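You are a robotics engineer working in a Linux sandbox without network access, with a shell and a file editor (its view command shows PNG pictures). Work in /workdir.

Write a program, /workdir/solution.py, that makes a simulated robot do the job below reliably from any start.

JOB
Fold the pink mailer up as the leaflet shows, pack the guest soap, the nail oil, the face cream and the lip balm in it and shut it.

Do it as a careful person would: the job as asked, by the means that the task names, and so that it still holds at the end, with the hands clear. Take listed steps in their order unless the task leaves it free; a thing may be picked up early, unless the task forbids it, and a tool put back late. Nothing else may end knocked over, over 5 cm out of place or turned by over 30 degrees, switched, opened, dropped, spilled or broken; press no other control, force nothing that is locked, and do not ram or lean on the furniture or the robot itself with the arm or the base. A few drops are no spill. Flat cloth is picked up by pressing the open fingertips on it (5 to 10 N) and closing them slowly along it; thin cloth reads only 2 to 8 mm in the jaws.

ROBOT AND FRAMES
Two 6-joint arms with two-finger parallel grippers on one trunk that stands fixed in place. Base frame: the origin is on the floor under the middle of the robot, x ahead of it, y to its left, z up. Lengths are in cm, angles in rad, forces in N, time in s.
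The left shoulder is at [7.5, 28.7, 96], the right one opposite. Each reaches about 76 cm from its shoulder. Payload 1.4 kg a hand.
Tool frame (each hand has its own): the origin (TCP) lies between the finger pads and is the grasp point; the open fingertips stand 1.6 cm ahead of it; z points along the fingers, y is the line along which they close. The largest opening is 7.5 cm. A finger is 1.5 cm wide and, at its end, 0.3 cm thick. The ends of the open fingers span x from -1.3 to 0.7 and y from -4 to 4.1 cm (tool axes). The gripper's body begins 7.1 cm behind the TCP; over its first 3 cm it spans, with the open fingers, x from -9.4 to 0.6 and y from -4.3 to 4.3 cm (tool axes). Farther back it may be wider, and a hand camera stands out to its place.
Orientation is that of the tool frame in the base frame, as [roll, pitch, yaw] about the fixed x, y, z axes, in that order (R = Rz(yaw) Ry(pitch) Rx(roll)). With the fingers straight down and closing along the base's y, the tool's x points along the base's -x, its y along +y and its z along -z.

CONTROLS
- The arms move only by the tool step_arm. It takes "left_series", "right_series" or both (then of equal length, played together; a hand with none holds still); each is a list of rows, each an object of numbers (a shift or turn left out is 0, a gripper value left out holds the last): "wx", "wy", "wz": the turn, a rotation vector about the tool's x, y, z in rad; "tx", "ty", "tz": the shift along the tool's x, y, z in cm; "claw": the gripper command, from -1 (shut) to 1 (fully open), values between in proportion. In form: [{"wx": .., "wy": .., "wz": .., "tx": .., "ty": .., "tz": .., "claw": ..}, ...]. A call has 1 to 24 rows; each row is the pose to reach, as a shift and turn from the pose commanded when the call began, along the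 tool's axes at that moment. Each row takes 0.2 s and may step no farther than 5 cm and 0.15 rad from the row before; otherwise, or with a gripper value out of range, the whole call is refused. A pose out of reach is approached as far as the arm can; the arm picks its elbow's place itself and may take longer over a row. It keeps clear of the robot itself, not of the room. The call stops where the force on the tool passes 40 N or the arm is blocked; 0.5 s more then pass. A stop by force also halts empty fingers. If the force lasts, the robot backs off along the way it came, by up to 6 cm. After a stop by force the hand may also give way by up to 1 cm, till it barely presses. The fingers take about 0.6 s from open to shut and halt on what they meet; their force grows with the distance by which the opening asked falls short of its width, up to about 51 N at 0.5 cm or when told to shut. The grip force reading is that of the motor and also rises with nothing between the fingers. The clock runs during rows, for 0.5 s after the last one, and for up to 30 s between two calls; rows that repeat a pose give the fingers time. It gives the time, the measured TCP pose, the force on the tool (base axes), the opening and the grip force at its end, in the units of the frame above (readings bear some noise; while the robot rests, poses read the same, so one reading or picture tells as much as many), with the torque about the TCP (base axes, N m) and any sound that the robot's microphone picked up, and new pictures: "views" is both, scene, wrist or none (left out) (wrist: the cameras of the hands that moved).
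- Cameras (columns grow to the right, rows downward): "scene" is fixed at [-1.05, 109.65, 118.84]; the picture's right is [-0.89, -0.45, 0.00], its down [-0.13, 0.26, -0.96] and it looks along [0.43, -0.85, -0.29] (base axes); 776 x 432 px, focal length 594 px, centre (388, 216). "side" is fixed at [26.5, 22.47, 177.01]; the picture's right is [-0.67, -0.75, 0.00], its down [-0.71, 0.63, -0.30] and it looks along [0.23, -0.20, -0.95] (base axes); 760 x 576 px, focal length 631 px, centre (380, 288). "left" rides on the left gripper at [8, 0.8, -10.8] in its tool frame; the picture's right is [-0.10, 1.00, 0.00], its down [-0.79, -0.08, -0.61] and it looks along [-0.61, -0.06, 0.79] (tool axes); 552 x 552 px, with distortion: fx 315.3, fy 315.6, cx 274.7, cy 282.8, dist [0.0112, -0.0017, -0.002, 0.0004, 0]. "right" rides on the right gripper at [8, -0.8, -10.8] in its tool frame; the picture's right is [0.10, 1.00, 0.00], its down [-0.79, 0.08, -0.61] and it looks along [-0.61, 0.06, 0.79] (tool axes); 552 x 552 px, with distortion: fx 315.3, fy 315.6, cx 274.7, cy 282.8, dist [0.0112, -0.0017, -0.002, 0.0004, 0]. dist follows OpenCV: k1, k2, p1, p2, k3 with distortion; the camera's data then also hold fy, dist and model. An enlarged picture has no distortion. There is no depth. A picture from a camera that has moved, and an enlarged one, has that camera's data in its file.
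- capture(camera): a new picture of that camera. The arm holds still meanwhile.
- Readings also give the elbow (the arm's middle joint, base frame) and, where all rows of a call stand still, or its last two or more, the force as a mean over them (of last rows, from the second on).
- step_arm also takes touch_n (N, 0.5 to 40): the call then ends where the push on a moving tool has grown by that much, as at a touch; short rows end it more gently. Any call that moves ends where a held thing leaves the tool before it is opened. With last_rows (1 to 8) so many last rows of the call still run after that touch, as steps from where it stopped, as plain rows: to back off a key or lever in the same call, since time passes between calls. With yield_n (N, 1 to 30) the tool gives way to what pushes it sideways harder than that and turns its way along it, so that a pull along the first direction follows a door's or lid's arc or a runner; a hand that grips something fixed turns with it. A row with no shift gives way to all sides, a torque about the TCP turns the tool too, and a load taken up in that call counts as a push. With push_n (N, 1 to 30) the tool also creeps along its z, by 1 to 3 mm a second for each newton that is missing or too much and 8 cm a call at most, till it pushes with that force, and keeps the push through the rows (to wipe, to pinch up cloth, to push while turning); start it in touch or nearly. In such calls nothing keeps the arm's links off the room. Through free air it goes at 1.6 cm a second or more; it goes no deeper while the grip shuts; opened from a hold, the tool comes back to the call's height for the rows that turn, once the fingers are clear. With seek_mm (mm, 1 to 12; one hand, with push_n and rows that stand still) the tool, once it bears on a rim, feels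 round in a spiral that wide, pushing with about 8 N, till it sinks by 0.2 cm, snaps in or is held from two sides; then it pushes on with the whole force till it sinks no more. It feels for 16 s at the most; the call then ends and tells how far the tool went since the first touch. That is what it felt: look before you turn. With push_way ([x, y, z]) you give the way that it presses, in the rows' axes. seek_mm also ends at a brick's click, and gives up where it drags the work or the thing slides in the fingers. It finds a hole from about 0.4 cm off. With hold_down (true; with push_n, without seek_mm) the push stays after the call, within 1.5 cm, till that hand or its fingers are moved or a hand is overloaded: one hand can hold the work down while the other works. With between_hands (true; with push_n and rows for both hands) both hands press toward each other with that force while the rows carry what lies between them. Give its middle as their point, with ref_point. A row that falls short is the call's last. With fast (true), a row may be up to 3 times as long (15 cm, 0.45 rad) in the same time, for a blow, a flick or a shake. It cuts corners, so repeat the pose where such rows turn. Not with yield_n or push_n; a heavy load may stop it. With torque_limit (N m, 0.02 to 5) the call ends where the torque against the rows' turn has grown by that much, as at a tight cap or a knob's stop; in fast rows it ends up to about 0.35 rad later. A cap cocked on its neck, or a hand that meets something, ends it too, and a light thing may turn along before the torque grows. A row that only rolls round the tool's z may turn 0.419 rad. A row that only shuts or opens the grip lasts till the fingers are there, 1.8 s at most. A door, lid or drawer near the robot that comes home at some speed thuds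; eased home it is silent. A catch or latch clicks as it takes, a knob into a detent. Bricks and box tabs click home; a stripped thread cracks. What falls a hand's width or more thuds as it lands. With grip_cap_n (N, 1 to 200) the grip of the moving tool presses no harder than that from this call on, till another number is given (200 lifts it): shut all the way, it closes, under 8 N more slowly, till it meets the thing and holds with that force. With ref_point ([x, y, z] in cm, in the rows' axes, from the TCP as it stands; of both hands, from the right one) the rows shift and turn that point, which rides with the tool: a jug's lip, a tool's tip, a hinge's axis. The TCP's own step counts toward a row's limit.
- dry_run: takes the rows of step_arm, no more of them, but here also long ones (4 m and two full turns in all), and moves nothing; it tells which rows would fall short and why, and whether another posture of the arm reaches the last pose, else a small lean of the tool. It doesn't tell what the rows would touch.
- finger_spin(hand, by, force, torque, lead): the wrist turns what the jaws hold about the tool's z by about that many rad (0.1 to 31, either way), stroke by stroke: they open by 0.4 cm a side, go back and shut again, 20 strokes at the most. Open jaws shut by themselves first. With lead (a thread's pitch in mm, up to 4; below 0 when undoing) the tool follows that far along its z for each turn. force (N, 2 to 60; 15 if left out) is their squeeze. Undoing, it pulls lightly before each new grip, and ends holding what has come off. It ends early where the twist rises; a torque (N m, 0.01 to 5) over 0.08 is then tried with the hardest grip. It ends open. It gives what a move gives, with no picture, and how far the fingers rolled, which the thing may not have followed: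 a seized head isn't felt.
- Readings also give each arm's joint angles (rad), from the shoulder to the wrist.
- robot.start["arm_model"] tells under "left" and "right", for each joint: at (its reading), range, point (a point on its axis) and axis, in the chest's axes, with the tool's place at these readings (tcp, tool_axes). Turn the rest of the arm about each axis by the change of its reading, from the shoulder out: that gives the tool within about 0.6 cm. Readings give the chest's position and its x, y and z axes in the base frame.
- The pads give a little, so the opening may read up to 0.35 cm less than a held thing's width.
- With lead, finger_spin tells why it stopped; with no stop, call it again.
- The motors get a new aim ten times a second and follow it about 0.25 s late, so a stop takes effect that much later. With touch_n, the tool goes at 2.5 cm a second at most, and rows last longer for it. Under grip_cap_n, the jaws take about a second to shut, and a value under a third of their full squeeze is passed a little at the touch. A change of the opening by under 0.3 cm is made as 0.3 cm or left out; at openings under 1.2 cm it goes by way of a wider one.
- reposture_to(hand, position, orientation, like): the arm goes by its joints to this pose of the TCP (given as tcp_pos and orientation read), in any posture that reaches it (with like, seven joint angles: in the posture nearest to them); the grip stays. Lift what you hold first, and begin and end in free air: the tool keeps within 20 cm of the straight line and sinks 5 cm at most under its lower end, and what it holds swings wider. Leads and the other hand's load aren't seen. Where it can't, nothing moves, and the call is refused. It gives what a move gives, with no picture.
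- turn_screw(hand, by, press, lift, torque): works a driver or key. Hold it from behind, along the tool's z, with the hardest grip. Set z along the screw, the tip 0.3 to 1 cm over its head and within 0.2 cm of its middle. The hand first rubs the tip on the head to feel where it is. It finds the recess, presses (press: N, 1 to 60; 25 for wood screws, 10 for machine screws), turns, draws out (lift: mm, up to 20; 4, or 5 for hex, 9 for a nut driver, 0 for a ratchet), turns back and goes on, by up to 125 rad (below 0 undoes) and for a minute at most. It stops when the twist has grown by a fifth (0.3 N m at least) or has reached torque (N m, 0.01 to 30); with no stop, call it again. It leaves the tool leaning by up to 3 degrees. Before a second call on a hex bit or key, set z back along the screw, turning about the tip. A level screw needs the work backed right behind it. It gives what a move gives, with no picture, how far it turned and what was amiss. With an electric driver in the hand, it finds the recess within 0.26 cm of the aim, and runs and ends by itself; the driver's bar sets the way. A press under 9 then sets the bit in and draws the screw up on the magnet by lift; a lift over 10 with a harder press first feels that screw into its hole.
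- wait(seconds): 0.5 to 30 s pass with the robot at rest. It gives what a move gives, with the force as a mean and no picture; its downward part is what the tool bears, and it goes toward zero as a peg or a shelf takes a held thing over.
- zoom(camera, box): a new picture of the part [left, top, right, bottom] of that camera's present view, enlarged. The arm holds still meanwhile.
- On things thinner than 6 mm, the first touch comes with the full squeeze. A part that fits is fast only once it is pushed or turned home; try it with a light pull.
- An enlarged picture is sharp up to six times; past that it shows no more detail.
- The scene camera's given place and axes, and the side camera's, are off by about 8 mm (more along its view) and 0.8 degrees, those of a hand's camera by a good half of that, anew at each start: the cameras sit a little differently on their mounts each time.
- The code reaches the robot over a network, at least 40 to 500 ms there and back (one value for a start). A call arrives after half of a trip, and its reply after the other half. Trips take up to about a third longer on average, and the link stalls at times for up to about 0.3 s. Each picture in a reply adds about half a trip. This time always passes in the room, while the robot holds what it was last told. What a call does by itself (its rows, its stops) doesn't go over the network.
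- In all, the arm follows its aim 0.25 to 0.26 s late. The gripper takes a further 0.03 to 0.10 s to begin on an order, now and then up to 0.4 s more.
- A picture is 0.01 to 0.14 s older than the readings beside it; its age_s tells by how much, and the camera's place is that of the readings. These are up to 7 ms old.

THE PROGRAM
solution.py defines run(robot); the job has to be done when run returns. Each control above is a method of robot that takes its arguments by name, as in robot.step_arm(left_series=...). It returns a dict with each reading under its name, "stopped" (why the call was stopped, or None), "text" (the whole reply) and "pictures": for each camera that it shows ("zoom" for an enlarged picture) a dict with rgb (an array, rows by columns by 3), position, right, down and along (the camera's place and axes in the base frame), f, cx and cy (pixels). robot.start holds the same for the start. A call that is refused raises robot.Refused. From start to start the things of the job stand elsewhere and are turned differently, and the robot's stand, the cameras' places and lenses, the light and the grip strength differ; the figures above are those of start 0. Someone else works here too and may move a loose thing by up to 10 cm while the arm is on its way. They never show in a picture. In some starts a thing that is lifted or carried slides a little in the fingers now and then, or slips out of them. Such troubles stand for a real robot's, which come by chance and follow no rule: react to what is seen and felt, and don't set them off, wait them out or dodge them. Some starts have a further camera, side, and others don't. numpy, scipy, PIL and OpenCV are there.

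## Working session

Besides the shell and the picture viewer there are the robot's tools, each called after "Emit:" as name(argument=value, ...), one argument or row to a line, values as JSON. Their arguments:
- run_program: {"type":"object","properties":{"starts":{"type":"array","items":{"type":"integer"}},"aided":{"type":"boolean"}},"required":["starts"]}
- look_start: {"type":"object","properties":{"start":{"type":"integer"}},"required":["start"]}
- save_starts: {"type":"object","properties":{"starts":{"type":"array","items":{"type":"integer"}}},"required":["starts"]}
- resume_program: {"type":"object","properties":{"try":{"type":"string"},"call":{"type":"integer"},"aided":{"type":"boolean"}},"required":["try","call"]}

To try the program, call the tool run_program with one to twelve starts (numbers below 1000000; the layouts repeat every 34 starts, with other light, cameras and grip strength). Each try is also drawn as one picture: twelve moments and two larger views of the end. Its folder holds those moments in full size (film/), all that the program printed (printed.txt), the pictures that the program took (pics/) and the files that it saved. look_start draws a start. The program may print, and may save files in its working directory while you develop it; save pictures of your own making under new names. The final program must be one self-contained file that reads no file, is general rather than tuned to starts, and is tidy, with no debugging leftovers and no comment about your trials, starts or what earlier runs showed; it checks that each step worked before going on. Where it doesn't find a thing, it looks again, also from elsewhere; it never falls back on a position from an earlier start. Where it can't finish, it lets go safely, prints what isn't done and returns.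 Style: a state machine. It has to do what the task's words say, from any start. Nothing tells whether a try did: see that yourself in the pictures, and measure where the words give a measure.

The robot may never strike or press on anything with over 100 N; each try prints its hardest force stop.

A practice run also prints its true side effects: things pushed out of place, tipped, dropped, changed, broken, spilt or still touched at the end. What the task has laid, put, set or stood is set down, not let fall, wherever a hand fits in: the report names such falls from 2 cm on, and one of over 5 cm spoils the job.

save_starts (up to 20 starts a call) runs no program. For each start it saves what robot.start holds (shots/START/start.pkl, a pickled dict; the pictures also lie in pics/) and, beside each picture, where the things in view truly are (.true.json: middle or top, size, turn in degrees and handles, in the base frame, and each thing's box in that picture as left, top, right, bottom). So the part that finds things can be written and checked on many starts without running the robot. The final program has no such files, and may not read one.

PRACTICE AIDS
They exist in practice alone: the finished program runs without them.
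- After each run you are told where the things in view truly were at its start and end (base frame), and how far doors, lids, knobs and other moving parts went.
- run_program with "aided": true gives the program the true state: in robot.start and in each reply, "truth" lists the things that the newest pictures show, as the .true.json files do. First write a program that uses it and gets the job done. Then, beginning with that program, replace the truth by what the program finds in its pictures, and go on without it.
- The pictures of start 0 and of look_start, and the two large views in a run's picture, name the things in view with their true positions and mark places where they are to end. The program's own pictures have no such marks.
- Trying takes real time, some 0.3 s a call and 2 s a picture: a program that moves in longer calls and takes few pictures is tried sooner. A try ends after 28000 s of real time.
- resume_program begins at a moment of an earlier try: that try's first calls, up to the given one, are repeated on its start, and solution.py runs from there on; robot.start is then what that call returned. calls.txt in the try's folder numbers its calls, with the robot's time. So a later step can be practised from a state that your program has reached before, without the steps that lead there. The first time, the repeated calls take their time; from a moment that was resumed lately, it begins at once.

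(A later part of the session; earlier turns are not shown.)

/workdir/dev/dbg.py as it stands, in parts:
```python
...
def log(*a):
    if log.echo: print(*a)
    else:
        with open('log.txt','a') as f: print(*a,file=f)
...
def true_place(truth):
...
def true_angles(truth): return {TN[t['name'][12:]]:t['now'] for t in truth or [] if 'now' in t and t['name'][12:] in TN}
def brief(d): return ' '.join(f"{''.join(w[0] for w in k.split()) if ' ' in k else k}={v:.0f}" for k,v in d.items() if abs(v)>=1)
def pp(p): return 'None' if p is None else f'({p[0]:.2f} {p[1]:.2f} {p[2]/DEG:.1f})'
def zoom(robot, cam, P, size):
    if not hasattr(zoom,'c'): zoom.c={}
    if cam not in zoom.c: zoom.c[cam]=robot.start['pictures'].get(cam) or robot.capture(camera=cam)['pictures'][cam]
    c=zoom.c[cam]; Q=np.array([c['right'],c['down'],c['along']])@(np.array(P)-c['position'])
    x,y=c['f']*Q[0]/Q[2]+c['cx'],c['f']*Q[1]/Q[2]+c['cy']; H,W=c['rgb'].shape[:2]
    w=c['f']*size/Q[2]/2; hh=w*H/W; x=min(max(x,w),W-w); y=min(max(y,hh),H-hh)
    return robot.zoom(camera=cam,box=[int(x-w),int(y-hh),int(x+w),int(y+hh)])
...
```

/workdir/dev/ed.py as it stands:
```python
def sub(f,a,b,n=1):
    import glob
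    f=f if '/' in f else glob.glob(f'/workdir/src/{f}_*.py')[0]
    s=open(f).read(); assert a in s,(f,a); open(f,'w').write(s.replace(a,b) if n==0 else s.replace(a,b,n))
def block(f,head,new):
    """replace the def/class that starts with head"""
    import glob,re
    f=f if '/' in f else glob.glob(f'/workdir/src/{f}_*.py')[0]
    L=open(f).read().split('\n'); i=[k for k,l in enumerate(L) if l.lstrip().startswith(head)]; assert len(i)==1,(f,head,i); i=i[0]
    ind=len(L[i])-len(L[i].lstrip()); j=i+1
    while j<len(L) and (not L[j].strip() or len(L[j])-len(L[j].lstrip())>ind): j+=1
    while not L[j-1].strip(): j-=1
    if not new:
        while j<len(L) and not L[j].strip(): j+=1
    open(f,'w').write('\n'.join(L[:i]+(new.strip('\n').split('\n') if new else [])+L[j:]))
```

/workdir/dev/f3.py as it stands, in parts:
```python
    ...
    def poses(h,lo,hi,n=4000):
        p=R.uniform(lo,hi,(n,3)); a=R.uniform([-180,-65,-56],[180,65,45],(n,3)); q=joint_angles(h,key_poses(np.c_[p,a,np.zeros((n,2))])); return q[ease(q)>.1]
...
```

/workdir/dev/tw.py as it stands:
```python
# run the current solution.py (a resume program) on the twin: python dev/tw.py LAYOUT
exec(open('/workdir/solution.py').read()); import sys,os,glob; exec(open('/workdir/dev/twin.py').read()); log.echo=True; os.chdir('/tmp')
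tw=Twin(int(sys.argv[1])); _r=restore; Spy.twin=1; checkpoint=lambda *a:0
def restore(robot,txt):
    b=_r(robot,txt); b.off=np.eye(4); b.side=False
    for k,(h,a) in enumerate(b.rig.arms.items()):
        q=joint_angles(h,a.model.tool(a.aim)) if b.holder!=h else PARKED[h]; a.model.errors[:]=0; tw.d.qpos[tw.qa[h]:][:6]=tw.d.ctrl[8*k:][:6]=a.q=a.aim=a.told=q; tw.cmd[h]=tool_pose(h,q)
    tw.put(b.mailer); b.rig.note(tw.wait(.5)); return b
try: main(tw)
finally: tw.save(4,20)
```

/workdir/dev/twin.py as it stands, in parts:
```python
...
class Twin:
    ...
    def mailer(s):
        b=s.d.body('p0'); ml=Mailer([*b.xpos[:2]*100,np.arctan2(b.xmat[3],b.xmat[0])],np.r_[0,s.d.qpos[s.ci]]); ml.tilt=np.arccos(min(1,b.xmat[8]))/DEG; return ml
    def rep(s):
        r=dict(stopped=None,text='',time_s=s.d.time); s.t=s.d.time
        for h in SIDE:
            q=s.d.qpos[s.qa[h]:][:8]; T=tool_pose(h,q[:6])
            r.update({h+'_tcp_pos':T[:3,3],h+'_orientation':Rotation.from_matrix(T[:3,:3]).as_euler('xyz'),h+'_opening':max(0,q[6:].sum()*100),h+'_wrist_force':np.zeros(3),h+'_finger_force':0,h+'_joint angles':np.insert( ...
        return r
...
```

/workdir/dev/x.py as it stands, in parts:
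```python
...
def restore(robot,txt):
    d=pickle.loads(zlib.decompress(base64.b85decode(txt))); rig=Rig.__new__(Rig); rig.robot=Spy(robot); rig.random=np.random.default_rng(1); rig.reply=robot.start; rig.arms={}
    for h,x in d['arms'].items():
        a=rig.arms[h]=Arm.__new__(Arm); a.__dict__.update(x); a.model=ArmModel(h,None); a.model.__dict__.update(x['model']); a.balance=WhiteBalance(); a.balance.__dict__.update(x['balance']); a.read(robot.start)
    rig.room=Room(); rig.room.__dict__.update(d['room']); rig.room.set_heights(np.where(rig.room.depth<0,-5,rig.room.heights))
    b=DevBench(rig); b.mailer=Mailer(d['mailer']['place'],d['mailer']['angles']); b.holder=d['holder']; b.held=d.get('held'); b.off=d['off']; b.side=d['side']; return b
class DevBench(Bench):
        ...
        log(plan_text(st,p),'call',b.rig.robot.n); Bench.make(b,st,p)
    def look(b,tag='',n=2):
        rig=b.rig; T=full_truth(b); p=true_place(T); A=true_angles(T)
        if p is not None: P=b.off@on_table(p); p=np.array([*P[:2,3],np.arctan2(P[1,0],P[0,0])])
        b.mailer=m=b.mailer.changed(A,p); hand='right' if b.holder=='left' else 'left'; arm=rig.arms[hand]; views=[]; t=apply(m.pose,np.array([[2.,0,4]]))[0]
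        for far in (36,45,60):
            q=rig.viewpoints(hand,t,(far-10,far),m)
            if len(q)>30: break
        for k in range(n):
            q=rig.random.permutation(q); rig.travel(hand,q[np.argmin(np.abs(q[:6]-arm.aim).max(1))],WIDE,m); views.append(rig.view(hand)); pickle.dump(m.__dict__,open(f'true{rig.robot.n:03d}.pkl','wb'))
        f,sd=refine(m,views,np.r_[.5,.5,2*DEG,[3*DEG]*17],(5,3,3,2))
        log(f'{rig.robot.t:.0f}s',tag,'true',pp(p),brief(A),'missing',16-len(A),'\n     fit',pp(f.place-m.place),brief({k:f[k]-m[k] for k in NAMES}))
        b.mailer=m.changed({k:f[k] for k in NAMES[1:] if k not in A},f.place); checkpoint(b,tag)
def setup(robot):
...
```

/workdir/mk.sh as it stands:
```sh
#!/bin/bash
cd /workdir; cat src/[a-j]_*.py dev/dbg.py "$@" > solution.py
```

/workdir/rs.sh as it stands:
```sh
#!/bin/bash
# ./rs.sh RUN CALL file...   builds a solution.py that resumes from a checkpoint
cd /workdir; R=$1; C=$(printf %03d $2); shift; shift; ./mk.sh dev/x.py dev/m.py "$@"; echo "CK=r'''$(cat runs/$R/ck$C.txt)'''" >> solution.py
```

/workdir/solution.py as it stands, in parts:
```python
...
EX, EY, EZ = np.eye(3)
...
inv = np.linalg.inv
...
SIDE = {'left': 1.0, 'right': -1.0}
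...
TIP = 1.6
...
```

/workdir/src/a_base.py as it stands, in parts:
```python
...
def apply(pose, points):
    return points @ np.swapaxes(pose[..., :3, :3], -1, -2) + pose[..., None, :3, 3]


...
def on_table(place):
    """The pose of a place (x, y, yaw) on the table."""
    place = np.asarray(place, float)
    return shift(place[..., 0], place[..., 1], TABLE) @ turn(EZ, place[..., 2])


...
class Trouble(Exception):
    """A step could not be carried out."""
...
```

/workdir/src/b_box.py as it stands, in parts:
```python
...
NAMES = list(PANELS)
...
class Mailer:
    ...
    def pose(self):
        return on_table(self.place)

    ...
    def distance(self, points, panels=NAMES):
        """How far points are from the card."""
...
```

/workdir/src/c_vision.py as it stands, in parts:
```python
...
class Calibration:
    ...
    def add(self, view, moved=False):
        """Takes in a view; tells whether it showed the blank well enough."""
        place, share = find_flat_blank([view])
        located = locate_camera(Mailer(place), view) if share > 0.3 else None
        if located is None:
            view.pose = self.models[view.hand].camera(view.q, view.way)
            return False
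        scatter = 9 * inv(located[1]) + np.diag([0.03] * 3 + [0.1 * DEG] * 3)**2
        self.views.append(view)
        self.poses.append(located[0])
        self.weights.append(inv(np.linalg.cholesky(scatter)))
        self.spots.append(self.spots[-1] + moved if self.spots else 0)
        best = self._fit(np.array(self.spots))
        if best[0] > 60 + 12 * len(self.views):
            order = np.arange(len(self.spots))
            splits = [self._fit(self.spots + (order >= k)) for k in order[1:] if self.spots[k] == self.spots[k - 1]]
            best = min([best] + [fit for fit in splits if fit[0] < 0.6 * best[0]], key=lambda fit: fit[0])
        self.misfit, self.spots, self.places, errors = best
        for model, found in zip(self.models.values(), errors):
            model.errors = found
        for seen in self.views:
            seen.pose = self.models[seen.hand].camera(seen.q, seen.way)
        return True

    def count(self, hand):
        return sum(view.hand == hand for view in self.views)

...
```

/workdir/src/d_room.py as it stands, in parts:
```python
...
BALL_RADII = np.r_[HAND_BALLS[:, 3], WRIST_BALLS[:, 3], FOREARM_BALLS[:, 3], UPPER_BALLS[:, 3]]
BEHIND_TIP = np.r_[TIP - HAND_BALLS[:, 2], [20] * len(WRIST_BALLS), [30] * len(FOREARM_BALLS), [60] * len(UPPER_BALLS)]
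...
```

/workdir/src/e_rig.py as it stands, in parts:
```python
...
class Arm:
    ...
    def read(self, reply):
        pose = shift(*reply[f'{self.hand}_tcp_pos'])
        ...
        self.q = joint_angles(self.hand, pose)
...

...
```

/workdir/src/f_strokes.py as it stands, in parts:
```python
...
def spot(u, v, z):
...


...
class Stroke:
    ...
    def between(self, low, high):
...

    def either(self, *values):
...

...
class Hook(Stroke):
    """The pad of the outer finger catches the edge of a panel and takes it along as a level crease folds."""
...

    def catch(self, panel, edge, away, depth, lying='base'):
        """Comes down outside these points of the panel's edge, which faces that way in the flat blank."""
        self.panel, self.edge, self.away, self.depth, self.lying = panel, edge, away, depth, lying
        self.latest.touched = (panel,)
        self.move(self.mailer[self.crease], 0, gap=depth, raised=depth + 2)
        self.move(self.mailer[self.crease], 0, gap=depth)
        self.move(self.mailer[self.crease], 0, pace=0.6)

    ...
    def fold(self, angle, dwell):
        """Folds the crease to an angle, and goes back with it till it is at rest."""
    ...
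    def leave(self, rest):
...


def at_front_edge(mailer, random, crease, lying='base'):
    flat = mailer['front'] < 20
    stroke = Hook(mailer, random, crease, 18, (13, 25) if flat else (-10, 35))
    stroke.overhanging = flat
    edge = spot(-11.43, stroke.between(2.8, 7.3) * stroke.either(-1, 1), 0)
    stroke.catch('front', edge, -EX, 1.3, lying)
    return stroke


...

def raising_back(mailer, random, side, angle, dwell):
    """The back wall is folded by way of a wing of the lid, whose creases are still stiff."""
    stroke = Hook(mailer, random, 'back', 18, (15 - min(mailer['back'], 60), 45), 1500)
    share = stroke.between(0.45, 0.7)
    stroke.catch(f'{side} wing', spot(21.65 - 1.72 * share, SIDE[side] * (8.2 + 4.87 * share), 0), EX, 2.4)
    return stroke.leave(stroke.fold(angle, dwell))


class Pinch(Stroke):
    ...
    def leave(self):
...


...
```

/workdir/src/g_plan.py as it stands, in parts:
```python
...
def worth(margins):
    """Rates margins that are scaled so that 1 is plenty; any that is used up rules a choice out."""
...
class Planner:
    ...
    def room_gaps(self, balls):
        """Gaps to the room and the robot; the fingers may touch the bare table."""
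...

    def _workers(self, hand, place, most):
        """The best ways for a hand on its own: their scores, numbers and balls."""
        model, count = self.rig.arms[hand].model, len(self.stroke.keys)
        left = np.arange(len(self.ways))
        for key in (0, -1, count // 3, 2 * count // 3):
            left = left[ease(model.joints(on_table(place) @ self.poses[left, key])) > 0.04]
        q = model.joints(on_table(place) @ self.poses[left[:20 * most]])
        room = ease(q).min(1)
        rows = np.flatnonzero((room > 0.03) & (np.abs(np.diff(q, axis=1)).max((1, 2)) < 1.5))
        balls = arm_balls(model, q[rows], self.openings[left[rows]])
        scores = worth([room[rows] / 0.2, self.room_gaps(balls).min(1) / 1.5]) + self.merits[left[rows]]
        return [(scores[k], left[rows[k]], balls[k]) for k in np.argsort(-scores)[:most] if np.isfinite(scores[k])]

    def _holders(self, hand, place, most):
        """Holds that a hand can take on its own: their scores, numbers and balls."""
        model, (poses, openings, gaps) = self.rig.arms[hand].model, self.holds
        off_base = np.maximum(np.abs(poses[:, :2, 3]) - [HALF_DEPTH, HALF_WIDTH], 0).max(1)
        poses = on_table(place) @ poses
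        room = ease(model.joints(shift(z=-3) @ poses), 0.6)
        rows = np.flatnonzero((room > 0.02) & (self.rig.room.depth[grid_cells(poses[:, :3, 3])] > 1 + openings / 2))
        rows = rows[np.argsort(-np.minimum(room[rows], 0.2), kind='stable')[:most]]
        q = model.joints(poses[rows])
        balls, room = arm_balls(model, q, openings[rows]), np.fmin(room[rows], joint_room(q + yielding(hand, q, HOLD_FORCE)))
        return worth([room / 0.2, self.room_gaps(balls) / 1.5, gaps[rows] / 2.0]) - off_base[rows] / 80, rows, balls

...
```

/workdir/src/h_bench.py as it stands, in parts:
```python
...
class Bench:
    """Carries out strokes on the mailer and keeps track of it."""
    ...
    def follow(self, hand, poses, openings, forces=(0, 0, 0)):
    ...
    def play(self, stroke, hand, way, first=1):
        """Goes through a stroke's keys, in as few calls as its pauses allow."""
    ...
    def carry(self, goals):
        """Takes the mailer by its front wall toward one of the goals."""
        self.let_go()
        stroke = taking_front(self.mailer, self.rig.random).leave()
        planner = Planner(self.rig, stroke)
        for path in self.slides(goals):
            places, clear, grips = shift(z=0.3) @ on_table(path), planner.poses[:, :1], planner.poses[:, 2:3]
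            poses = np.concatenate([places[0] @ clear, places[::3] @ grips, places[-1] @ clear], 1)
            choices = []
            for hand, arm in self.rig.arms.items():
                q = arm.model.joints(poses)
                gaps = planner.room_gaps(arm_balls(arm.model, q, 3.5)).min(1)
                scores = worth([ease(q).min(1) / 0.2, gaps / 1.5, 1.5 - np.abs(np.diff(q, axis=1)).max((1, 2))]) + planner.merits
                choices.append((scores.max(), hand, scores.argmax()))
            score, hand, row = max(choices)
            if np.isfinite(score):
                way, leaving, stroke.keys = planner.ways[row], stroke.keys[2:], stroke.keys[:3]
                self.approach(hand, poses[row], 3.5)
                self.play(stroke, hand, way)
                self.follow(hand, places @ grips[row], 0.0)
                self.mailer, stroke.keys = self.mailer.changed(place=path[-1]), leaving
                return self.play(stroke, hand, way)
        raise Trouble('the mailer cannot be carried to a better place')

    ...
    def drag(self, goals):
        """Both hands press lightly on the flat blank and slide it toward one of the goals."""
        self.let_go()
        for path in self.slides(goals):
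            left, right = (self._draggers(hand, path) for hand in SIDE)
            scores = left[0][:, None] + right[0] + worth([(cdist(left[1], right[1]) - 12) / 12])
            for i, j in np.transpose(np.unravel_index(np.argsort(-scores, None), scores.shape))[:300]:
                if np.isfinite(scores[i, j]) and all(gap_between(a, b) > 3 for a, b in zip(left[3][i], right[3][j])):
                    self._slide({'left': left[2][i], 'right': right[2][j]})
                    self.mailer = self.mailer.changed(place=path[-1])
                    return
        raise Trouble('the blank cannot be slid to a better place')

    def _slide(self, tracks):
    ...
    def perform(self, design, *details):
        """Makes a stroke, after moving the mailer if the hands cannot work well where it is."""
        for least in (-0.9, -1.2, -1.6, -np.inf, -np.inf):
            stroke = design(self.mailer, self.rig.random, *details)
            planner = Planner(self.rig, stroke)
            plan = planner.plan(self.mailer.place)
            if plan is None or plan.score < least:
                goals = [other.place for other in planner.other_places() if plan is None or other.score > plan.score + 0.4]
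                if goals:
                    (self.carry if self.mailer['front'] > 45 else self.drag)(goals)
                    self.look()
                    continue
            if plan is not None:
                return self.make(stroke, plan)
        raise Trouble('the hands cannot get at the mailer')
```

```bash
cd /workdir && python - <<'E'
exec(open('dev/ed.py').read())
block('f','def raising_back','''
def raising_back(mailer, random, angle, dwell):
    """The back wall is folded by way of a wing of the lid, whose creases are still stiff."""
    stroke = Hook(mailer, random, 'back', 18, (15 - min(mailer['back'], 60), 45), 3000)
    share = stroke.between(0.45, 0.7)
    edge = spot(21.65 - 1.72 * share, stroke.either(-1, 1) * (8.2 + 4.87 * share), 0)
    stroke.catch('lid', edge, EX, 2.4, ('left wing', 'right wing'))
    return stroke.leave(stroke.fold(angle, dwell))
''')
sub('f',"def catch(self, panel, edge, away, depth, lying='base'):","def catch(self, panel, edge, away, depth, touched, lying='base'):")
sub('f',"self.latest.touched = (panel,)","self.latest.touched = touched")
sub('f',"stroke.catch('front', edge, -EX, 1.3, lying)","stroke.catch('front', edge, -EX, 1.3, ('front',), lying)")
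sub('g','''    def _workers(''','''    def wrist_gaps(self, balls, place, keys):
        """Gaps between the card and the wrist or forearm, which are given for each of these keys."""
        behind = (BEHIND_TIP >= 20) & (BEHIND_TIP <= 30)
        balls = apply(self.stroke.mailer.pose @ inv(on_table(place)), balls[..., behind, :])
        return np.min([(key.shape.distance(balls[:, k]) - BALL_RADII[behind]).min(1) for k, key in enumerate(keys)], 0)

    def _workers(''')
sub('g',"scores = worth([room[rows] / 0.2, self.room_gaps(balls).min(1) / 1.5]) + self.merits[left[rows]]",
"gaps = np.minimum(self.room_gaps(balls).min(1), self.wrist_gaps(balls, place, self.stroke.keys) + 0.5)\n        scores = worth([room[rows] / 0.2, gaps / 1.5]) + self.merits[left[rows]]")
sub('g',"        return worth([room / 0.2, self.room_gaps(balls) / 1.5, gaps[rows] / 2.0]) - off_base[rows] / 80, rows, balls",
"""        keys = self.stroke.keys[::2]
        gaps = np.minimum(gaps[rows], self.wrist_gaps(np.repeat(balls[:, None], len(keys), 1), place, keys) + 0.5)
        return worth([room / 0.2, self.room_gaps(balls) / 1.5, gaps / 2.0]) - off_base[rows] / 80, rows, balls""")
sub('/workdir/dev/x.py',"    def look(b,tag='',n=2):","""    def follow(b,hand,poses,openings,forces=(0,0,0)):
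        Bench.follow(b,hand,poses,openings,forces)
        if not getattr(b,'watch',1): return
        r=b.rig.robot; rep=b.rig.reply; tip=(poses[-1]@[0,0,TIP,1])[:3]; T=zoom(r,'scene',(tip+b.mailer.pose[:3,3]+[0,0,4])/2,44)['truth']; z=[t['centre'][2]-74 for t in T if t['name']=='pink mailer']
        log('     ',r.n,hand[0],pp(true_place(T)),np.round(z,1),brief(true_angles(T)),'err',np.round(((b.rig.arms[hand].pose@[0,0,TIP,1])[:3]-tip)@b.mailer.pose[:3,:3],1),'jaw',rep[hand+'_opening'])
    def let_go(b):
        b.watch=0; Bench.let_go(b); b.watch=1
    def hold(b,*a):
        b.watch=0; Bench.hold(b,*a); b.watch=1
    def look(b,tag='',n=2):""")
E
cat > dev/f5.py <<'E'
def next_step(m):
    if m['back']<14 and m['front']<20: return turning_page,75
    if m['front']<35: return raising_front,100,5
    if m['back']<72: return raising_back,148,10
    if m['front']<76: return raising_front,150,10
    for s in SIDE:
        if m[s+' front ear']<72: return twisting_ear,s,152,10
        if m[s+' back ear']<72: return pushing,s+' back ear',4.2,(7.3,9.3),155,10
    for s in SIDE:
        if m[s+' outer']<15: return tilting,s,60
    for s in SIDE:
        if m[s+' outer']<82: return rolling_side,s
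def main(robot):
    b=restore(robot,CK) if 'CK' in globals() else setup(robot); done=[]
    while (s:=next_step(b.mailer)) and done.count(s)<2:
        log('--',s[0].__name__,s[1:]); done.append(s); b.perform(*s); b.look(n=1)
    print(len(done),brief({n:b.mailer[n] for n in NAMES}))
E
./rs.sh 013_start4 43 dev/f5.py; timeout 500 python dev/tw.py 4 2>&1 | cut -c1-170 | grep -v fit | tail -32
```

```text
-- turning_page (75,)
21s  true (39.09 11.48 -3.9)  missing 0 
34s  true (36.89 8.83 -2.2)  missing 0 
   plan left -0.07 [-8.8,3.5,0.2] up[-4,0,9] cam[0,10,0] hold [11.0,-4.8,0.4] up[1,-3,10] cam[-3,9,3] 5.8 call 17
      23 l (41.03 8.71 -2.5) [5.6] front=4 back=73 err [-0.1  0.1  0. ] jaw 2.5034922773456896
      26 l (38.18 8.84 -2.5) [3.6] back=37 err [ 0. -0.  0.] jaw 4.875465530473963
      30 l (36.90 8.89 -2.5) [0.1] back=38 lid=-1 err [0. 0. 0.] jaw 7.50000000000001
77s  true (36.90 8.89 -2.5) back=38 lid=-1 missing 0 
-- raising_front (100, 5)
   plan left -0.07 [-8.8,5.4,0.2] up[-4,0,9] cam[0,10,0] hold [0.8,-4.5,0.6] up[4,-6,7] cam[3,-6,-7] 6.7 call 33
      41 l (37.26 8.85 -3.8) [0.1] front=87 back=38 lid=-1 err [-0.5  0.3  0. ] jaw 2.509363308767231
      44 l (37.26 8.85 -3.8) [0.1] front=46 back=38 lid=-1 err [0. 0. 0.] jaw 2.5000000000000036
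111s  true (37.26 8.85 -3.8) front=46 back=38 lid=-1 missing 0 
-- raising_back (148, 10)
   plan left -0.61 [18.5,10.5,6.5] up[-1,1,10] cam[0,-10,1] hold [-1.2,-17.7,0.3] up[1,-1,10] cam[-6,8,2] 6.2 call 47
      57 l (37.15 8.86 -3.5) [0.1] front=46 back=142 lid=9 lw=3 err [-0.  -0.  -0.1] jaw 2.5018865186669283
      60 l (37.14 8.86 -3.4) [0.1] front=46 back=78 err [-0.   0.   0.1] jaw 2.5000000000000027
159s  true (37.14 8.86 -3.4) front=46 back=78 missing 0 
-- raising_front (150, 10)
Traceback (most recent call last):
  File "/workdir/dev/tw.py", line 9, in <module>
    try: main(tw)
         ~~~~^^^^
  File "<string>", line 1692, in main
  File "<string>", line 1514, in perform
  File "<string>", line 1463, in carry
Trouble: the mailer cannot be carried to a better place
```

```bash
cd /workdir && python - <<'E'
exec(open('dev/ed.py').read())
sub('h',"""                return self.play(stroke, hand, way)
        raise Trouble('the mailer cannot be carried to a better place')""","""                self.play(stroke, hand, way)
                return True
        return False""")
sub('h',"""                    return
        raise Trouble('the blank cannot be slid to a better place')""","""                    return True
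        return False""")
sub('h',"""                if goals:
                    (self.carry if self.mailer['front'] > 45 else self.drag)(goals)
""","""                if goals and (self.mailer['front'] > 45 and self.carry(goals) or self.drag(goals)):
""")
sub('/workdir/dev/x.py',"'jaw',rep[hand+'_opening'])","'jaw',round(rep[hand+'_opening'],2))")
sub('/workdir/dev/f5.py',"""    if m['back']<72: return raising_back,148,10
    if m['front']<76: return raising_front,150,10
""","""    if m['front']<76: return raising_front,150,10
    if m['back']<72: return raising_back,148,10
""")
sub('/workdir/dev/f5.py',"turning_page,75","turning_page,80")
E
./rs.sh 013_start4 43 dev/f5.py; timeout 550 python dev/tw.py 4 2>&1 | cut -c1-170 | grep -v 'fit\|err' | tail -32
```

```text
   plan left -0.38 [-9.2,7.2,3.5] up[-3,0,10] cam[0,10,0] hold [2.3,-6.9,0.6] up[4,-4,8] cam[6,-6,-6] 4.4 call 46
129s  true (37.20 8.84 -3.6) front=84 back=38 lid=-1 missing 0 
-- raising_back (148, 10)
   plan left -0.57 [18.3,10.8,6.5] up[-1,1,10] cam[0,-10,1] hold [-0.1,-19.1,0.6] up[-3,-6,7] cam[-3,-7,-7] 6.7 call 58
170s  true (37.07 8.84 -3.2) front=84 back=78 missing 0 
-- twisting_ear ('left', 152, 10)
   plan left -0.04 [-6.1,12.4,3.5] up[-1,-2,10] cam[0,-10,-2] hold [2.9,-10.4,0.6] up[-7,-2,7] cam[-7,-2,-7] 3.6 call 72
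211s  true (37.10 8.88 -3.3) front=84 back=77 lfe=87 missing 0 
-- pushing ('left back ear', 4.2, (7.3, 9.3), 155, 10)
   plan left -0.18 [8.3,13.2,3.0] up[0,5,9] cam[-8,-5,3] hold [1.3,-2.5,0.6] up[-2,-7,7] cam[-2,-7,-7] 3.0 call 90
242s  true (37.10 8.87 -3.3) front=84 back=78 lfe=86 lbe=85 missing 0 
-- twisting_ear ('right', 152, 10)
262s  true (37.07 7.39 19.9) front=84 back=78 lfe=86 lbe=84 missing 0 
   plan right -0.06 [-6.0,-12.4,3.4] up[-1,0,10] cam[0,10,0] hold [0.5,13.9,0.4] up[1,3,10] cam[-2,-9,3] 4.4 call 119
305s  true (37.22 7.08 19.7) front=84 back=78 lfe=86 lbe=84 rfe=86 missing 0 
-- pushing ('right back ear', 4.2, (7.3, 9.3), 155, 10)
   plan right -0.28 [8.2,-13.2,3.2] up[-5,-6,7] cam[-9,3,-3] hold [1.4,10.6,0.6] up[-6,-2,8] cam[-7,-3,-6] 5.5 call 137
343s  true (37.21 7.08 19.7) front=84 back=78 lfe=86 lbe=84 rfe=86 rbe=85 missing 0 
-- tilting ('left', 60)
   plan left -0.36 [-6.0,-1.6,3.2] up[-1,-3,9] cam[0,10,3] call 151
370s  true (37.23 7.10 20.6) front=84 back=78 lfe=86 lbe=84 lo=37 rfe=86 rbe=84 missing 0 
-- tilting ('right', 60)
   plan right -0.01 [-6.0,4.6,3.0] up[-1,0,10] cam[0,-10,0] call 166
401s  true (37.22 7.01 20.2) front=84 back=78 lfe=86 lbe=84 lo=37 rfe=86 rbe=84 ro=37 missing 0 
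-- rolling_side ('left',)
420s  true (42.30 17.03 17.9) front=84 back=78 lfe=86 lbe=84 lo=37 rfe=86 rbe=84 ro=37 missing 0 
   plan left -0.59 [-1.0,21.3,5.5] up[-3,3,9] cam[-10,-1,-3] hold [1.8,-2.6,0.6] up[-5,-4,7] cam[-6,-5,-7] 2.2 call 196
451s  true (42.31 17.01 17.8) front=84 back=78 lfe=87 lbe=84 lo=50 lt=47 li=69 rfe=86 rbe=84 ro=37 missing 0 
-- rolling_side ('left',)
   plan left -0.58 [-0.3,11.7,6.6] up[-2,4,9] cam[-10,-1,-2] hold [0.8,-4.5,0.5] up[-4,-3,9] cam[-6,-6,-5] 2.1 call 210
476s  true (42.32 17.01 17.7) front=83 back=79 lfe=102 lbe=102 lo=41 lt=67 li=107 rfe=86 rbe=84 ro=37 missing 0 
12 front=83 back=79 lfe=102 lbe=102 lo=41 lt=67 li=107 rfe=86 rbe=84 ro=37
```

```bash
cd /workdir; ./mk.sh dev/x.py dev/f5.py
```

```text
(no output)
```

Emit:
run_program(
  starts=[4,15,0,2],
  aided=true,
)

```text
start 4: the program ran to its end; ended at 217 s after 109 calls; force stops 0; side effects: gift is still touched; picture: runs/030_start4/film.png
truly, at the start (base frame, cm): pink mailer middle [42.2, 14.6, 74.1], turned -95.0 degrees; guest soap middle [43.9, -30.7, 75.6], turned 105.0 degrees; pink mailer inside top [42.6, 14.6, 74.3], turned -95.0 degrees; nail oil middle [51.5, -20.0, 75.8], turned 105.0 degrees; face cream middle [41.7, -22.2, 75.9], turned 105.0 degrees; lip balm middle [53.7, -28.4, 75.4], turned 105.0 degrees; pink mailer front wall middle [33.7, 15.3, 74.1], turned to 0.0 degrees (shut 90.0, open 0.0); pink mailer right front ear middle [32.9, 3.8, 74.1], turned to -0.0 degrees (shut 90.0, open 0.0); pink mailer right outer wall middle [41.3, 2.4, 74.1], turned to -0.0 degrees (shut 90.0, open 0.0); pink mailer right wall top middle [41.0, -0.9, 74.1], turned to 0.0 degrees (shut 90.0, open 0.0); pink mailer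 left front ear middle [34.8, 26.7, 74.1], turned to -0.0 degrees (shut 90.0, open 0.0); pink mailer right inner wall middle [40.7, -4.0, 74.1], turned to 0.0 degrees (shut 90.0, open 0.0); pink mailer back wall middle [50.8, 13.9, 74.1], turned to -0.0 degrees (shut 90.0, open 0.0); pink mailer right back ear middle [49.7, 2.5, 74.1], turned to 0.0 degrees (shut 90.0, open 0.0); pink mailer left outer wall middle [43.2, 26.8, 74.1], turned to -0.0 degrees (shut 90.0, open 0.0); pink mailer left wall top middle [43.5, 30.0, 74.1], turned to 0.0 degrees (shut 90.0, open 0.0)
truly, at the end (base frame, cm): pink mailer middle [39.3, 10.6, 74.1], turned -90.0 degrees; guest soap middle [43.9, -30.7, 75.6], turned 105.0 degrees; pink mailer inside top [39.7, 10.6, 74.3], turned -90.0 degrees; nail oil middle [51.5, -20.0, 75.8], turned 105.0 degrees; face cream middle [41.7, -22.2, 75.9], turned 105.0 degrees; lip balm middle [53.7, -28.4, 75.4], turned 105.0 degrees; pink mailer left outer wall middle [39.4, 22.8, 74.2], turned to 0.0 degrees (shut 90.0, open 0.0); pink mailer left back ear middle [47.3, 22.0, 75.8], turned to 0.0 degrees (shut 90.0, open 0.0); pink mailer left wall top middle [39.4, 26.1, 74.2], turned to -0.0 degrees (shut 90.0, open 0.0); pink mailer back wall middle [47.4, 10.6, 75.8], turned to 35.4 degrees (shut 90.0, open 0.0); pink mailer left front ear middle [30.9, 22.1, 74.2], turned to 0.0 degrees (shut 90.0, open 0.0); pink mailer left inner wall middle [39.4, 29.2, 74.2], turned to -0.0 degrees (shut 90.0, open 0.0); pink mailer front wall middle [30.8, 10.6, 74.2], turned to 0.2 degrees (shut 90.0, open 0.0); pink mailer left lid wing middle [54.3, 20.9, 80.8], turned to 0.0 degrees (shut 90.0, open 0.0); pink mailer right outer wall middle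 [39.3, -1.7, 74.2], turned to 0.0 degrees (shut 90.0, open 0.0); pink mailer right wall top middle [39.3, -4.9, 74.2], turned to -0.0 degrees (shut 90.0, open 0.0)
truly, parts that move: pink mailer front wall turns from 90 (shut) to 0 (open) degrees: 0 at the start, 0 to 5.2 on the way, 0.2 at the end; pink mailer right front ear turns from 90 (shut) to 0 (open) degrees: -0 at the start, -0 to -0 on the way, 0 at the end; pink mailer right outer wall turns from 90 (shut) to 0 (open) degrees: -0 at the start, -0 to -0 on the way, 0 at the end; pink mailer right wall top turns from 90 (shut) to 0 (open) degrees: 0 at the start, 0 to 0 on the way, -0 at the end; pink mailer left front ear turns from 90 (shut) to 0 (open) degrees: -0 at the start, -0 to -0 on the way, 0 at the end; pink mailer right inner wall turns from 90 (shut) to 0 (open) degrees: 0 at the start, 0 to 0 on the way, -0 at the end; pink mailer back wall turns from 90 (shut) to 0 (open) degrees: -0 at the start, -0 to 74.8 on the way, 35.4 at the end; pink mailer right back ear turns from 90 (shut) to 0 (open) degrees: 0 at the start, -0.2 to 0 on the way, -0.1 at the end
3 back=35 rbe=3 rw=1

start 15: the program ran to its end; ended at 227 s after 82 calls; force stops 0; side effects: gift back is still touched; gift lid is still touched; picture: runs/030_start15/film.png
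truly, at the start (base frame, cm): pink mailer middle [35.4, 8.7, 74.1], turned -89.0 degrees; guest soap middle [44.9, -35.0, 75.6], turned 157.0 degrees; pink mailer inside top [35.8, 8.7, 74.3], turned -89.0 degrees; nail oil middle [41.0, -22.5, 75.8], turned 157.0 degrees; face cream middle [36.9, -31.6, 75.9], turned 157.0 degrees; lip balm middle [49.1, -25.8, 75.4], turned 157.0 degrees; pink mailer front wall middle [26.9, 8.5, 74.1], turned to 0.0 degrees (shut 90.0, open 0.0); pink mailer right front ear middle [27.3, -3.0, 74.1], turned to -0.0 degrees (shut 90.0, open 0.0); gift goods board middle [43.0, -28.7, 74.3], turned 157.0 degrees; pink mailer right outer wall middle [35.8, -3.5, 74.1], turned to -0.0 degrees (shut 90.0, open 0.0); pink mailer right wall top middle [35.8, -6.8, 74.1], turned to 0.0 degrees (shut 90.0, open 0.0); pink mailer left front ear middle [26.7, 20.0, 74.1], turned to -0.0 degrees (shut 90.0, open 0.0); pink mailer right inner wall middle [35.9, -9.9, 74.1], turned to 0.0 degrees (shut 90.0, open 0.0); pink mailer back wall middle [44.0, 8.9, 74.1], turned to -0.0 degrees (shut 90.0, open 0.0); pink mailer left outer wall middle [35.1, 21.0, 74.1], turned to -0.0 degrees (shut 90.0, open 0.0); pink mailer right back ear middle [44.2, -2.5, 74.1], turned to 0.0 degrees (shut 90.0, open 0.0)
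truly, at the end (base frame, cm): pink mailer middle [31.6, 20.9, 74.2], turned -99.0 degrees; guest soap middle [44.9, -35.0, 75.6], turned 157.0 degrees; pink mailer inside top [32.0, 20.8, 74.3], turned -99.0 degrees; nail oil middle [41.0, -22.5, 75.8], turned 157.0 degrees; face cream middle [36.9, -31.6, 75.9], turned 157.0 degrees; lip balm middle [49.1, -25.8, 75.4], turned 157.0 degrees; pink mailer back wall middle [40.1, 19.6, 74.1], turned to -0.0 degrees (shut 90.0, open 0.0); pink mailer lid middle [48.4, 18.3, 74.1], turned to 0.0 degrees (shut 90.0, open 0.0); pink mailer left front ear middle [25.0, 33.5, 74.2], turned to 0.0 degrees (shut 90.0, open 0.0); pink mailer front wall middle [23.2, 22.2, 74.2], turned to 0.0 degrees (shut 90.0, open 0.0); pink mailer left back ear middle [41.7, 31.0, 74.2], turned to 0.0 degrees (shut 90.0, open 0.0); pink mailer left lid wing middle [50.0, 28.5, 74.2], turned to 0.1 degrees (shut 90.0, open 0.0); pink mailer left outer wall middle [33.5, 33.0, 74.2], turned to 0.0 degrees (shut 90.0, open 0.0); pink mailer left wall top middle [34.0, 36.2, 74.2], turned to 0.0 degrees (shut 90.0, open 0.0); pink mailer right lid wing middle [46.9, 8.1, 74.2], turned to 0.0 degrees (shut 90.0, open 0.0); pink mailer tuck flap middle [56.3, 17.1, 74.2], turned to 0.0 degrees (shut 90.0, open 0.0)
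truly, parts that move: pink mailer front wall turns from 90 (shut) to 0 (open) degrees: 0 at the start, 0 to 0 on the way, 0 at the end; pink mailer right front ear turns from 90 (shut) to 0 (open) degrees: -0 at the start, -0 to -0 on the way, 0 at the end; pink mailer right outer wall turns from 90 (shut) to 0 (open) degrees: -0 at the start, -0 to -0 on the way, -0 at the end; pink mailer right wall top turns from 90 (shut) to 0 (open) degrees: 0 at the start, 0 to 0.1 on the way, 0.1 at the end; pink mailer left front ear turns from 90 (shut) to 0 (open) degrees: -0 at the start, -0 to -0 on the way, 0 at the end; pink mailer right inner wall turns from 90 (shut) to 0 (open) degrees: 0 at the start, 0 to 0.1 on the way, 0.1 at the end; pink mailer back wall turns from 90 (shut) to 0 (open) degrees: -0 at the start, -0 to -0 on the way, -0 at the end; pink mailer left outer wall turns from 90 (shut) to 0 (open) degrees: -0 at the start, -0 to -0 on the way, 0 at the end
play({hand: np.c_[path, np.full(len(path), opening)]})
    ~~~~~~~~~^^^^^^^^^^^^^^^^^^^^^^^^^^^^^^^^^^^^^^^^^^^^^^^^^^
  File "solution.py", line 858, in play
    raise Trouble(f'a move was cut short: {self.reply["stopped"] or "out of reach"}')
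<run_path>.Trouble: a move was cut short: out of reach

start 0: the program ran to its end; ended at 211 s after 107 calls; force stops 0; side effects: gift is still touched; picture: runs/030_start0/film.png
truly, at the start (base frame, cm): pink mailer middle [38.8, 15.2, 74.1], turned -89.0 degrees; guest soap middle [48.0, -21.3, 75.6], turned 52.0 degrees; pink mailer inside top [39.2, 15.3, 74.3], turned -89.0 degrees; nail oil middle [61.1, -20.9, 75.8], turned 52.0 degrees; face cream middle [53.5, -14.5, 75.9], turned 52.0 degrees; lip balm middle [55.7, -27.7, 75.4], turned 52.0 degrees; pink mailer right front ear middle [30.6, 3.6, 74.1], turned to -0.0 degrees (shut 90.0, open 0.0); pink mailer front wall middle [30.3, 15.1, 74.1], turned to 0.0 degrees (shut 90.0, open 0.0); pink mailer right outer wall middle [39.0, 3.0, 74.1], turned to -0.0 degrees (shut 90.0, open 0.0); pink mailer right wall top middle [39.1, -0.2, 74.1], turned to 0.0 degrees (shut 90.0, open 0.0); pink mailer right inner wall middle [39.2, -3.4, 74.1], turned to 0.0 degrees (shut 90.0, open 0.0); pink mailer left front ear middle [30.2, 26.6, 74.1], turned to -0.0 degrees (shut 90.0, open 0.0); pink mailer right back ear middle [47.4, 3.9, 74.1], turned to 0.0 degrees (shut 90.0, open 0.0); pink mailer back wall middle [47.4, 15.4, 74.1], turned to -0.0 degrees (shut 90.0, open 0.0); pink mailer left outer wall middle [38.6, 27.5, 74.1], turned to -0.0 degrees (shut 90.0, open 0.0); pink mailer left wall top middle [38.5, 30.7, 74.1], turned to 0.0 degrees (shut 90.0, open 0.0)
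truly, at the end (base frame, cm): pink mailer middle [36.0, 8.7, 74.1], turned -92.0 degrees; guest soap middle [48.0, -21.3, 75.6], turned 52.0 degrees; pink mailer inside top [36.4, 8.7, 74.3], turned -92.0 degrees; nail oil middle [61.1, -20.9, 75.8], turned 52.0 degrees; face cream middle [53.5, -14.5, 75.9], turned 52.0 degrees; lip balm middle [55.7, -27.7, 75.4], turned 52.0 degrees; pink mailer back wall middle [44.3, 8.5, 75.4], turned to 25.4 degrees (shut 90.0, open 0.0); pink mailer left outer wall middle [36.4, 21.0, 74.2], turned to 0.1 degrees (shut 90.0, open 0.0); pink mailer left back ear middle [44.5, 20.0, 75.3], turned to 0.0 degrees (shut 90.0, open 0.0); pink mailer front wall middle [27.5, 9.0, 74.2], turned to 0.0 degrees (shut 90.0, open 0.0); pink mailer left wall top middle [36.4, 24.2, 74.2], turned to -0.0 degrees (shut 90.0, open 0.0); pink mailer left front ear middle [27.9, 20.5, 74.2], turned to 0.0 degrees (shut 90.0, open 0.0); pink mailer lid middle [51.7, 8.3, 79.3], turned to 3.7 degrees (shut 90.0, open 0.0); pink mailer left inner wall middle [36.5, 27.4, 74.2], turned to 0.0 degrees (shut 90.0, open 0.0); pink mailer left lid wing middle [52.1, 18.6, 79.3], turned to 0.2 degrees (shut 90.0, open 0.0); pink mailer right outer wall middle [35.6, -3.5, 74.2], turned to 0.0 degrees (shut 90.0, open 0.0)
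truly, parts that move: pink mailer right front ear turns from 90 (shut) to 0 (open) degrees: -0 at the start, -0 to -0 on the way, 0 at the end; pink mailer front wall turns from 90 (shut) to 0 (open) degrees: 0 at the start, 0 to 5.4 on the way, 0 at the end; pink mailer right outer wall turns from 90 (shut) to 0 (open) degrees: -0 at the start, -0 to -0 on the way, 0 at the end; pink mailer right wall top turns from 90 (shut) to 0 (open) degrees: 0 at the start, 0 to 0.2 on the way, 0.1 at the end; pink mailer right inner wall turns from 90 (shut) to 0 (open) degrees: 0 at the start, 0 to 0 on the way, -0 at the end; pink mailer left front ear turns from 90 (shut) to 0 (open) degrees: -0 at the start, -0 to -0 on the way, 0 at the end; pink mailer right back ear turns from 90 (shut) to 0 (open) degrees: 0 at the start, 0 to 0 on the way, 0 at the end; pink mailer back wall turns from 90 (shut) to 0 (open) degrees: -0 at the start, -0 to 55.6 on the way, 25.4 at the end
3 back=25 lid=4 rbe=-1 rw=2

start 2: the program ran to its end; ended at 217 s after 107 calls; force stops 0; side effects: gift is still touched; picture: runs/030_start2/film.png
truly, at the start (base frame, cm): pink mailer middle [42.3, 26.3, 74.1], turned -96.0 degrees; guest soap middle [40.2, -17.2, 75.6], turned 58.0 degrees; pink mailer inside top [42.7, 26.3, 74.3], turned -96.0 degrees; nail oil middle [53.1, -15.4, 75.8], turned 58.0 degrees; face cream middle [44.7, -9.9, 75.9], turned 58.0 degrees; lip balm middle [48.5, -22.8, 75.4], turned 58.0 degrees; pink mailer right front ear middle [32.8, 15.8, 74.1], turned to -0.0 degrees (shut 90.0, open 0.0); pink mailer right wall top middle [40.7, 10.9, 74.1], turned to 0.0 degrees (shut 90.0, open 0.0); pink mailer right inner wall middle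 [40.4, 7.7, 74.1], turned to 0.0 degrees (shut 90.0, open 0.0); pink mailer right outer wall middle [41.1, 14.1, 74.1], turned to -0.0 degrees (shut 90.0, open 0.0); pink mailer front wall middle [33.9, 27.2, 74.1], turned to 0.0 degrees (shut 90.0, open 0.0); pink mailer right back ear middle [49.5, 14.0, 74.1], turned to 0.0 degrees (shut 90.0, open 0.0); pink mailer back wall middle [50.9, 25.4, 74.1], turned to -0.0 degrees (shut 90.0, open 0.0); pink mailer right lid wing middle [58.2, 14.2, 74.1], turned to 0.0 degrees (shut 90.0, open 0.0); pink mailer left front ear middle [35.2, 38.6, 74.1], turned to -0.0 degrees (shut 90.0, open 0.0); pink mailer left outer wall middle [43.6, 38.5, 74.1], turned to -0.0 degrees (shut 90.0, open 0.0)
truly, at the end (base frame, cm): pink mailer middle [40.7, 22.9, 74.1], turned -96.0 degrees; guest soap middle [40.2, -17.2, 75.6], turned 58.0 degrees; pink mailer inside top [41.1, 22.9, 74.3], turned -96.0 degrees; nail oil middle [53.1, -15.4, 75.8], turned 58.0 degrees; face cream middle [44.7, -9.9, 75.9], turned 58.0 degrees; lip balm middle [48.5, -22.8, 75.4], turned 58.0 degrees; pink mailer back wall middle [48.7, 22.1, 75.9], turned to 36.0 degrees (shut 90.0, open 0.0); pink mailer front wall middle [32.2, 23.8, 74.1], turned to 0.0 degrees (shut 90.0, open 0.0); pink mailer left outer wall middle [42.0, 35.1, 74.2], turned to 0.1 degrees (shut 90.0, open 0.0); pink mailer left back ear middle [49.7, 33.5, 75.8], turned to 0.0 degrees (shut 90.0, open 0.0); pink mailer left front ear middle [33.5, 35.2, 74.1], turned to 0.0 degrees (shut 90.0, open 0.0); pink mailer left wall top middle [42.3, 38.4, 74.2], turned to 0.0 degrees (shut 90.0, open 0.0); pink mailer right outer wall middle [39.4, 10.8, 74.2], turned to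 0.0 degrees (shut 90.0, open 0.0); pink mailer right back ear middle [47.4, 10.7, 75.8], turned to 0.0 degrees (shut 90.0, open 0.0); pink mailer lid middle [55.4, 21.4, 80.8], turned to 0.3 degrees (shut 90.0, open 0.0); pink mailer right front ear middle [31.1, 12.4, 74.1], turned to 0.0 degrees (shut 90.0, open 0.0)
truly, parts that move: pink mailer right front ear turns from 90 (shut) to 0 (open) degrees: -0 at the start, -0 to -0 on the way, 0 at the end; pink mailer right wall top turns from 90 (shut) to 0 (open) degrees: 0 at the start, 0 to 0 on the way, -0 at the end; pink mailer right inner wall turns from 90 (shut) to 0 (open) degrees: 0 at the start, 0 to 0 on the way, 0 at the end; pink mailer right outer wall turns from 90 (shut) to 0 (open) degrees: -0 at the start, -0 to -0 on the way, 0 at the end; pink mailer front wall turns from 90 (shut) to 0 (open) degrees: 0 at the start, 0 to 5.1 on the way, 0 at the end; pink mailer right back ear turns from 90 (shut) to 0 (open) degrees: 0 at the start, 0 to 0 on the way, 0 at the end; pink mailer back wall turns from 90 (shut) to 0 (open) degrees: -0 at the start, -0 to 75.5 on the way, 36 at the end; pink mailer right lid wing turns from 90 (shut) to 0 (open) degrees: 0 at the start, 0 to 0.1 on the way, 0.1 at the end
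3 back=36
```

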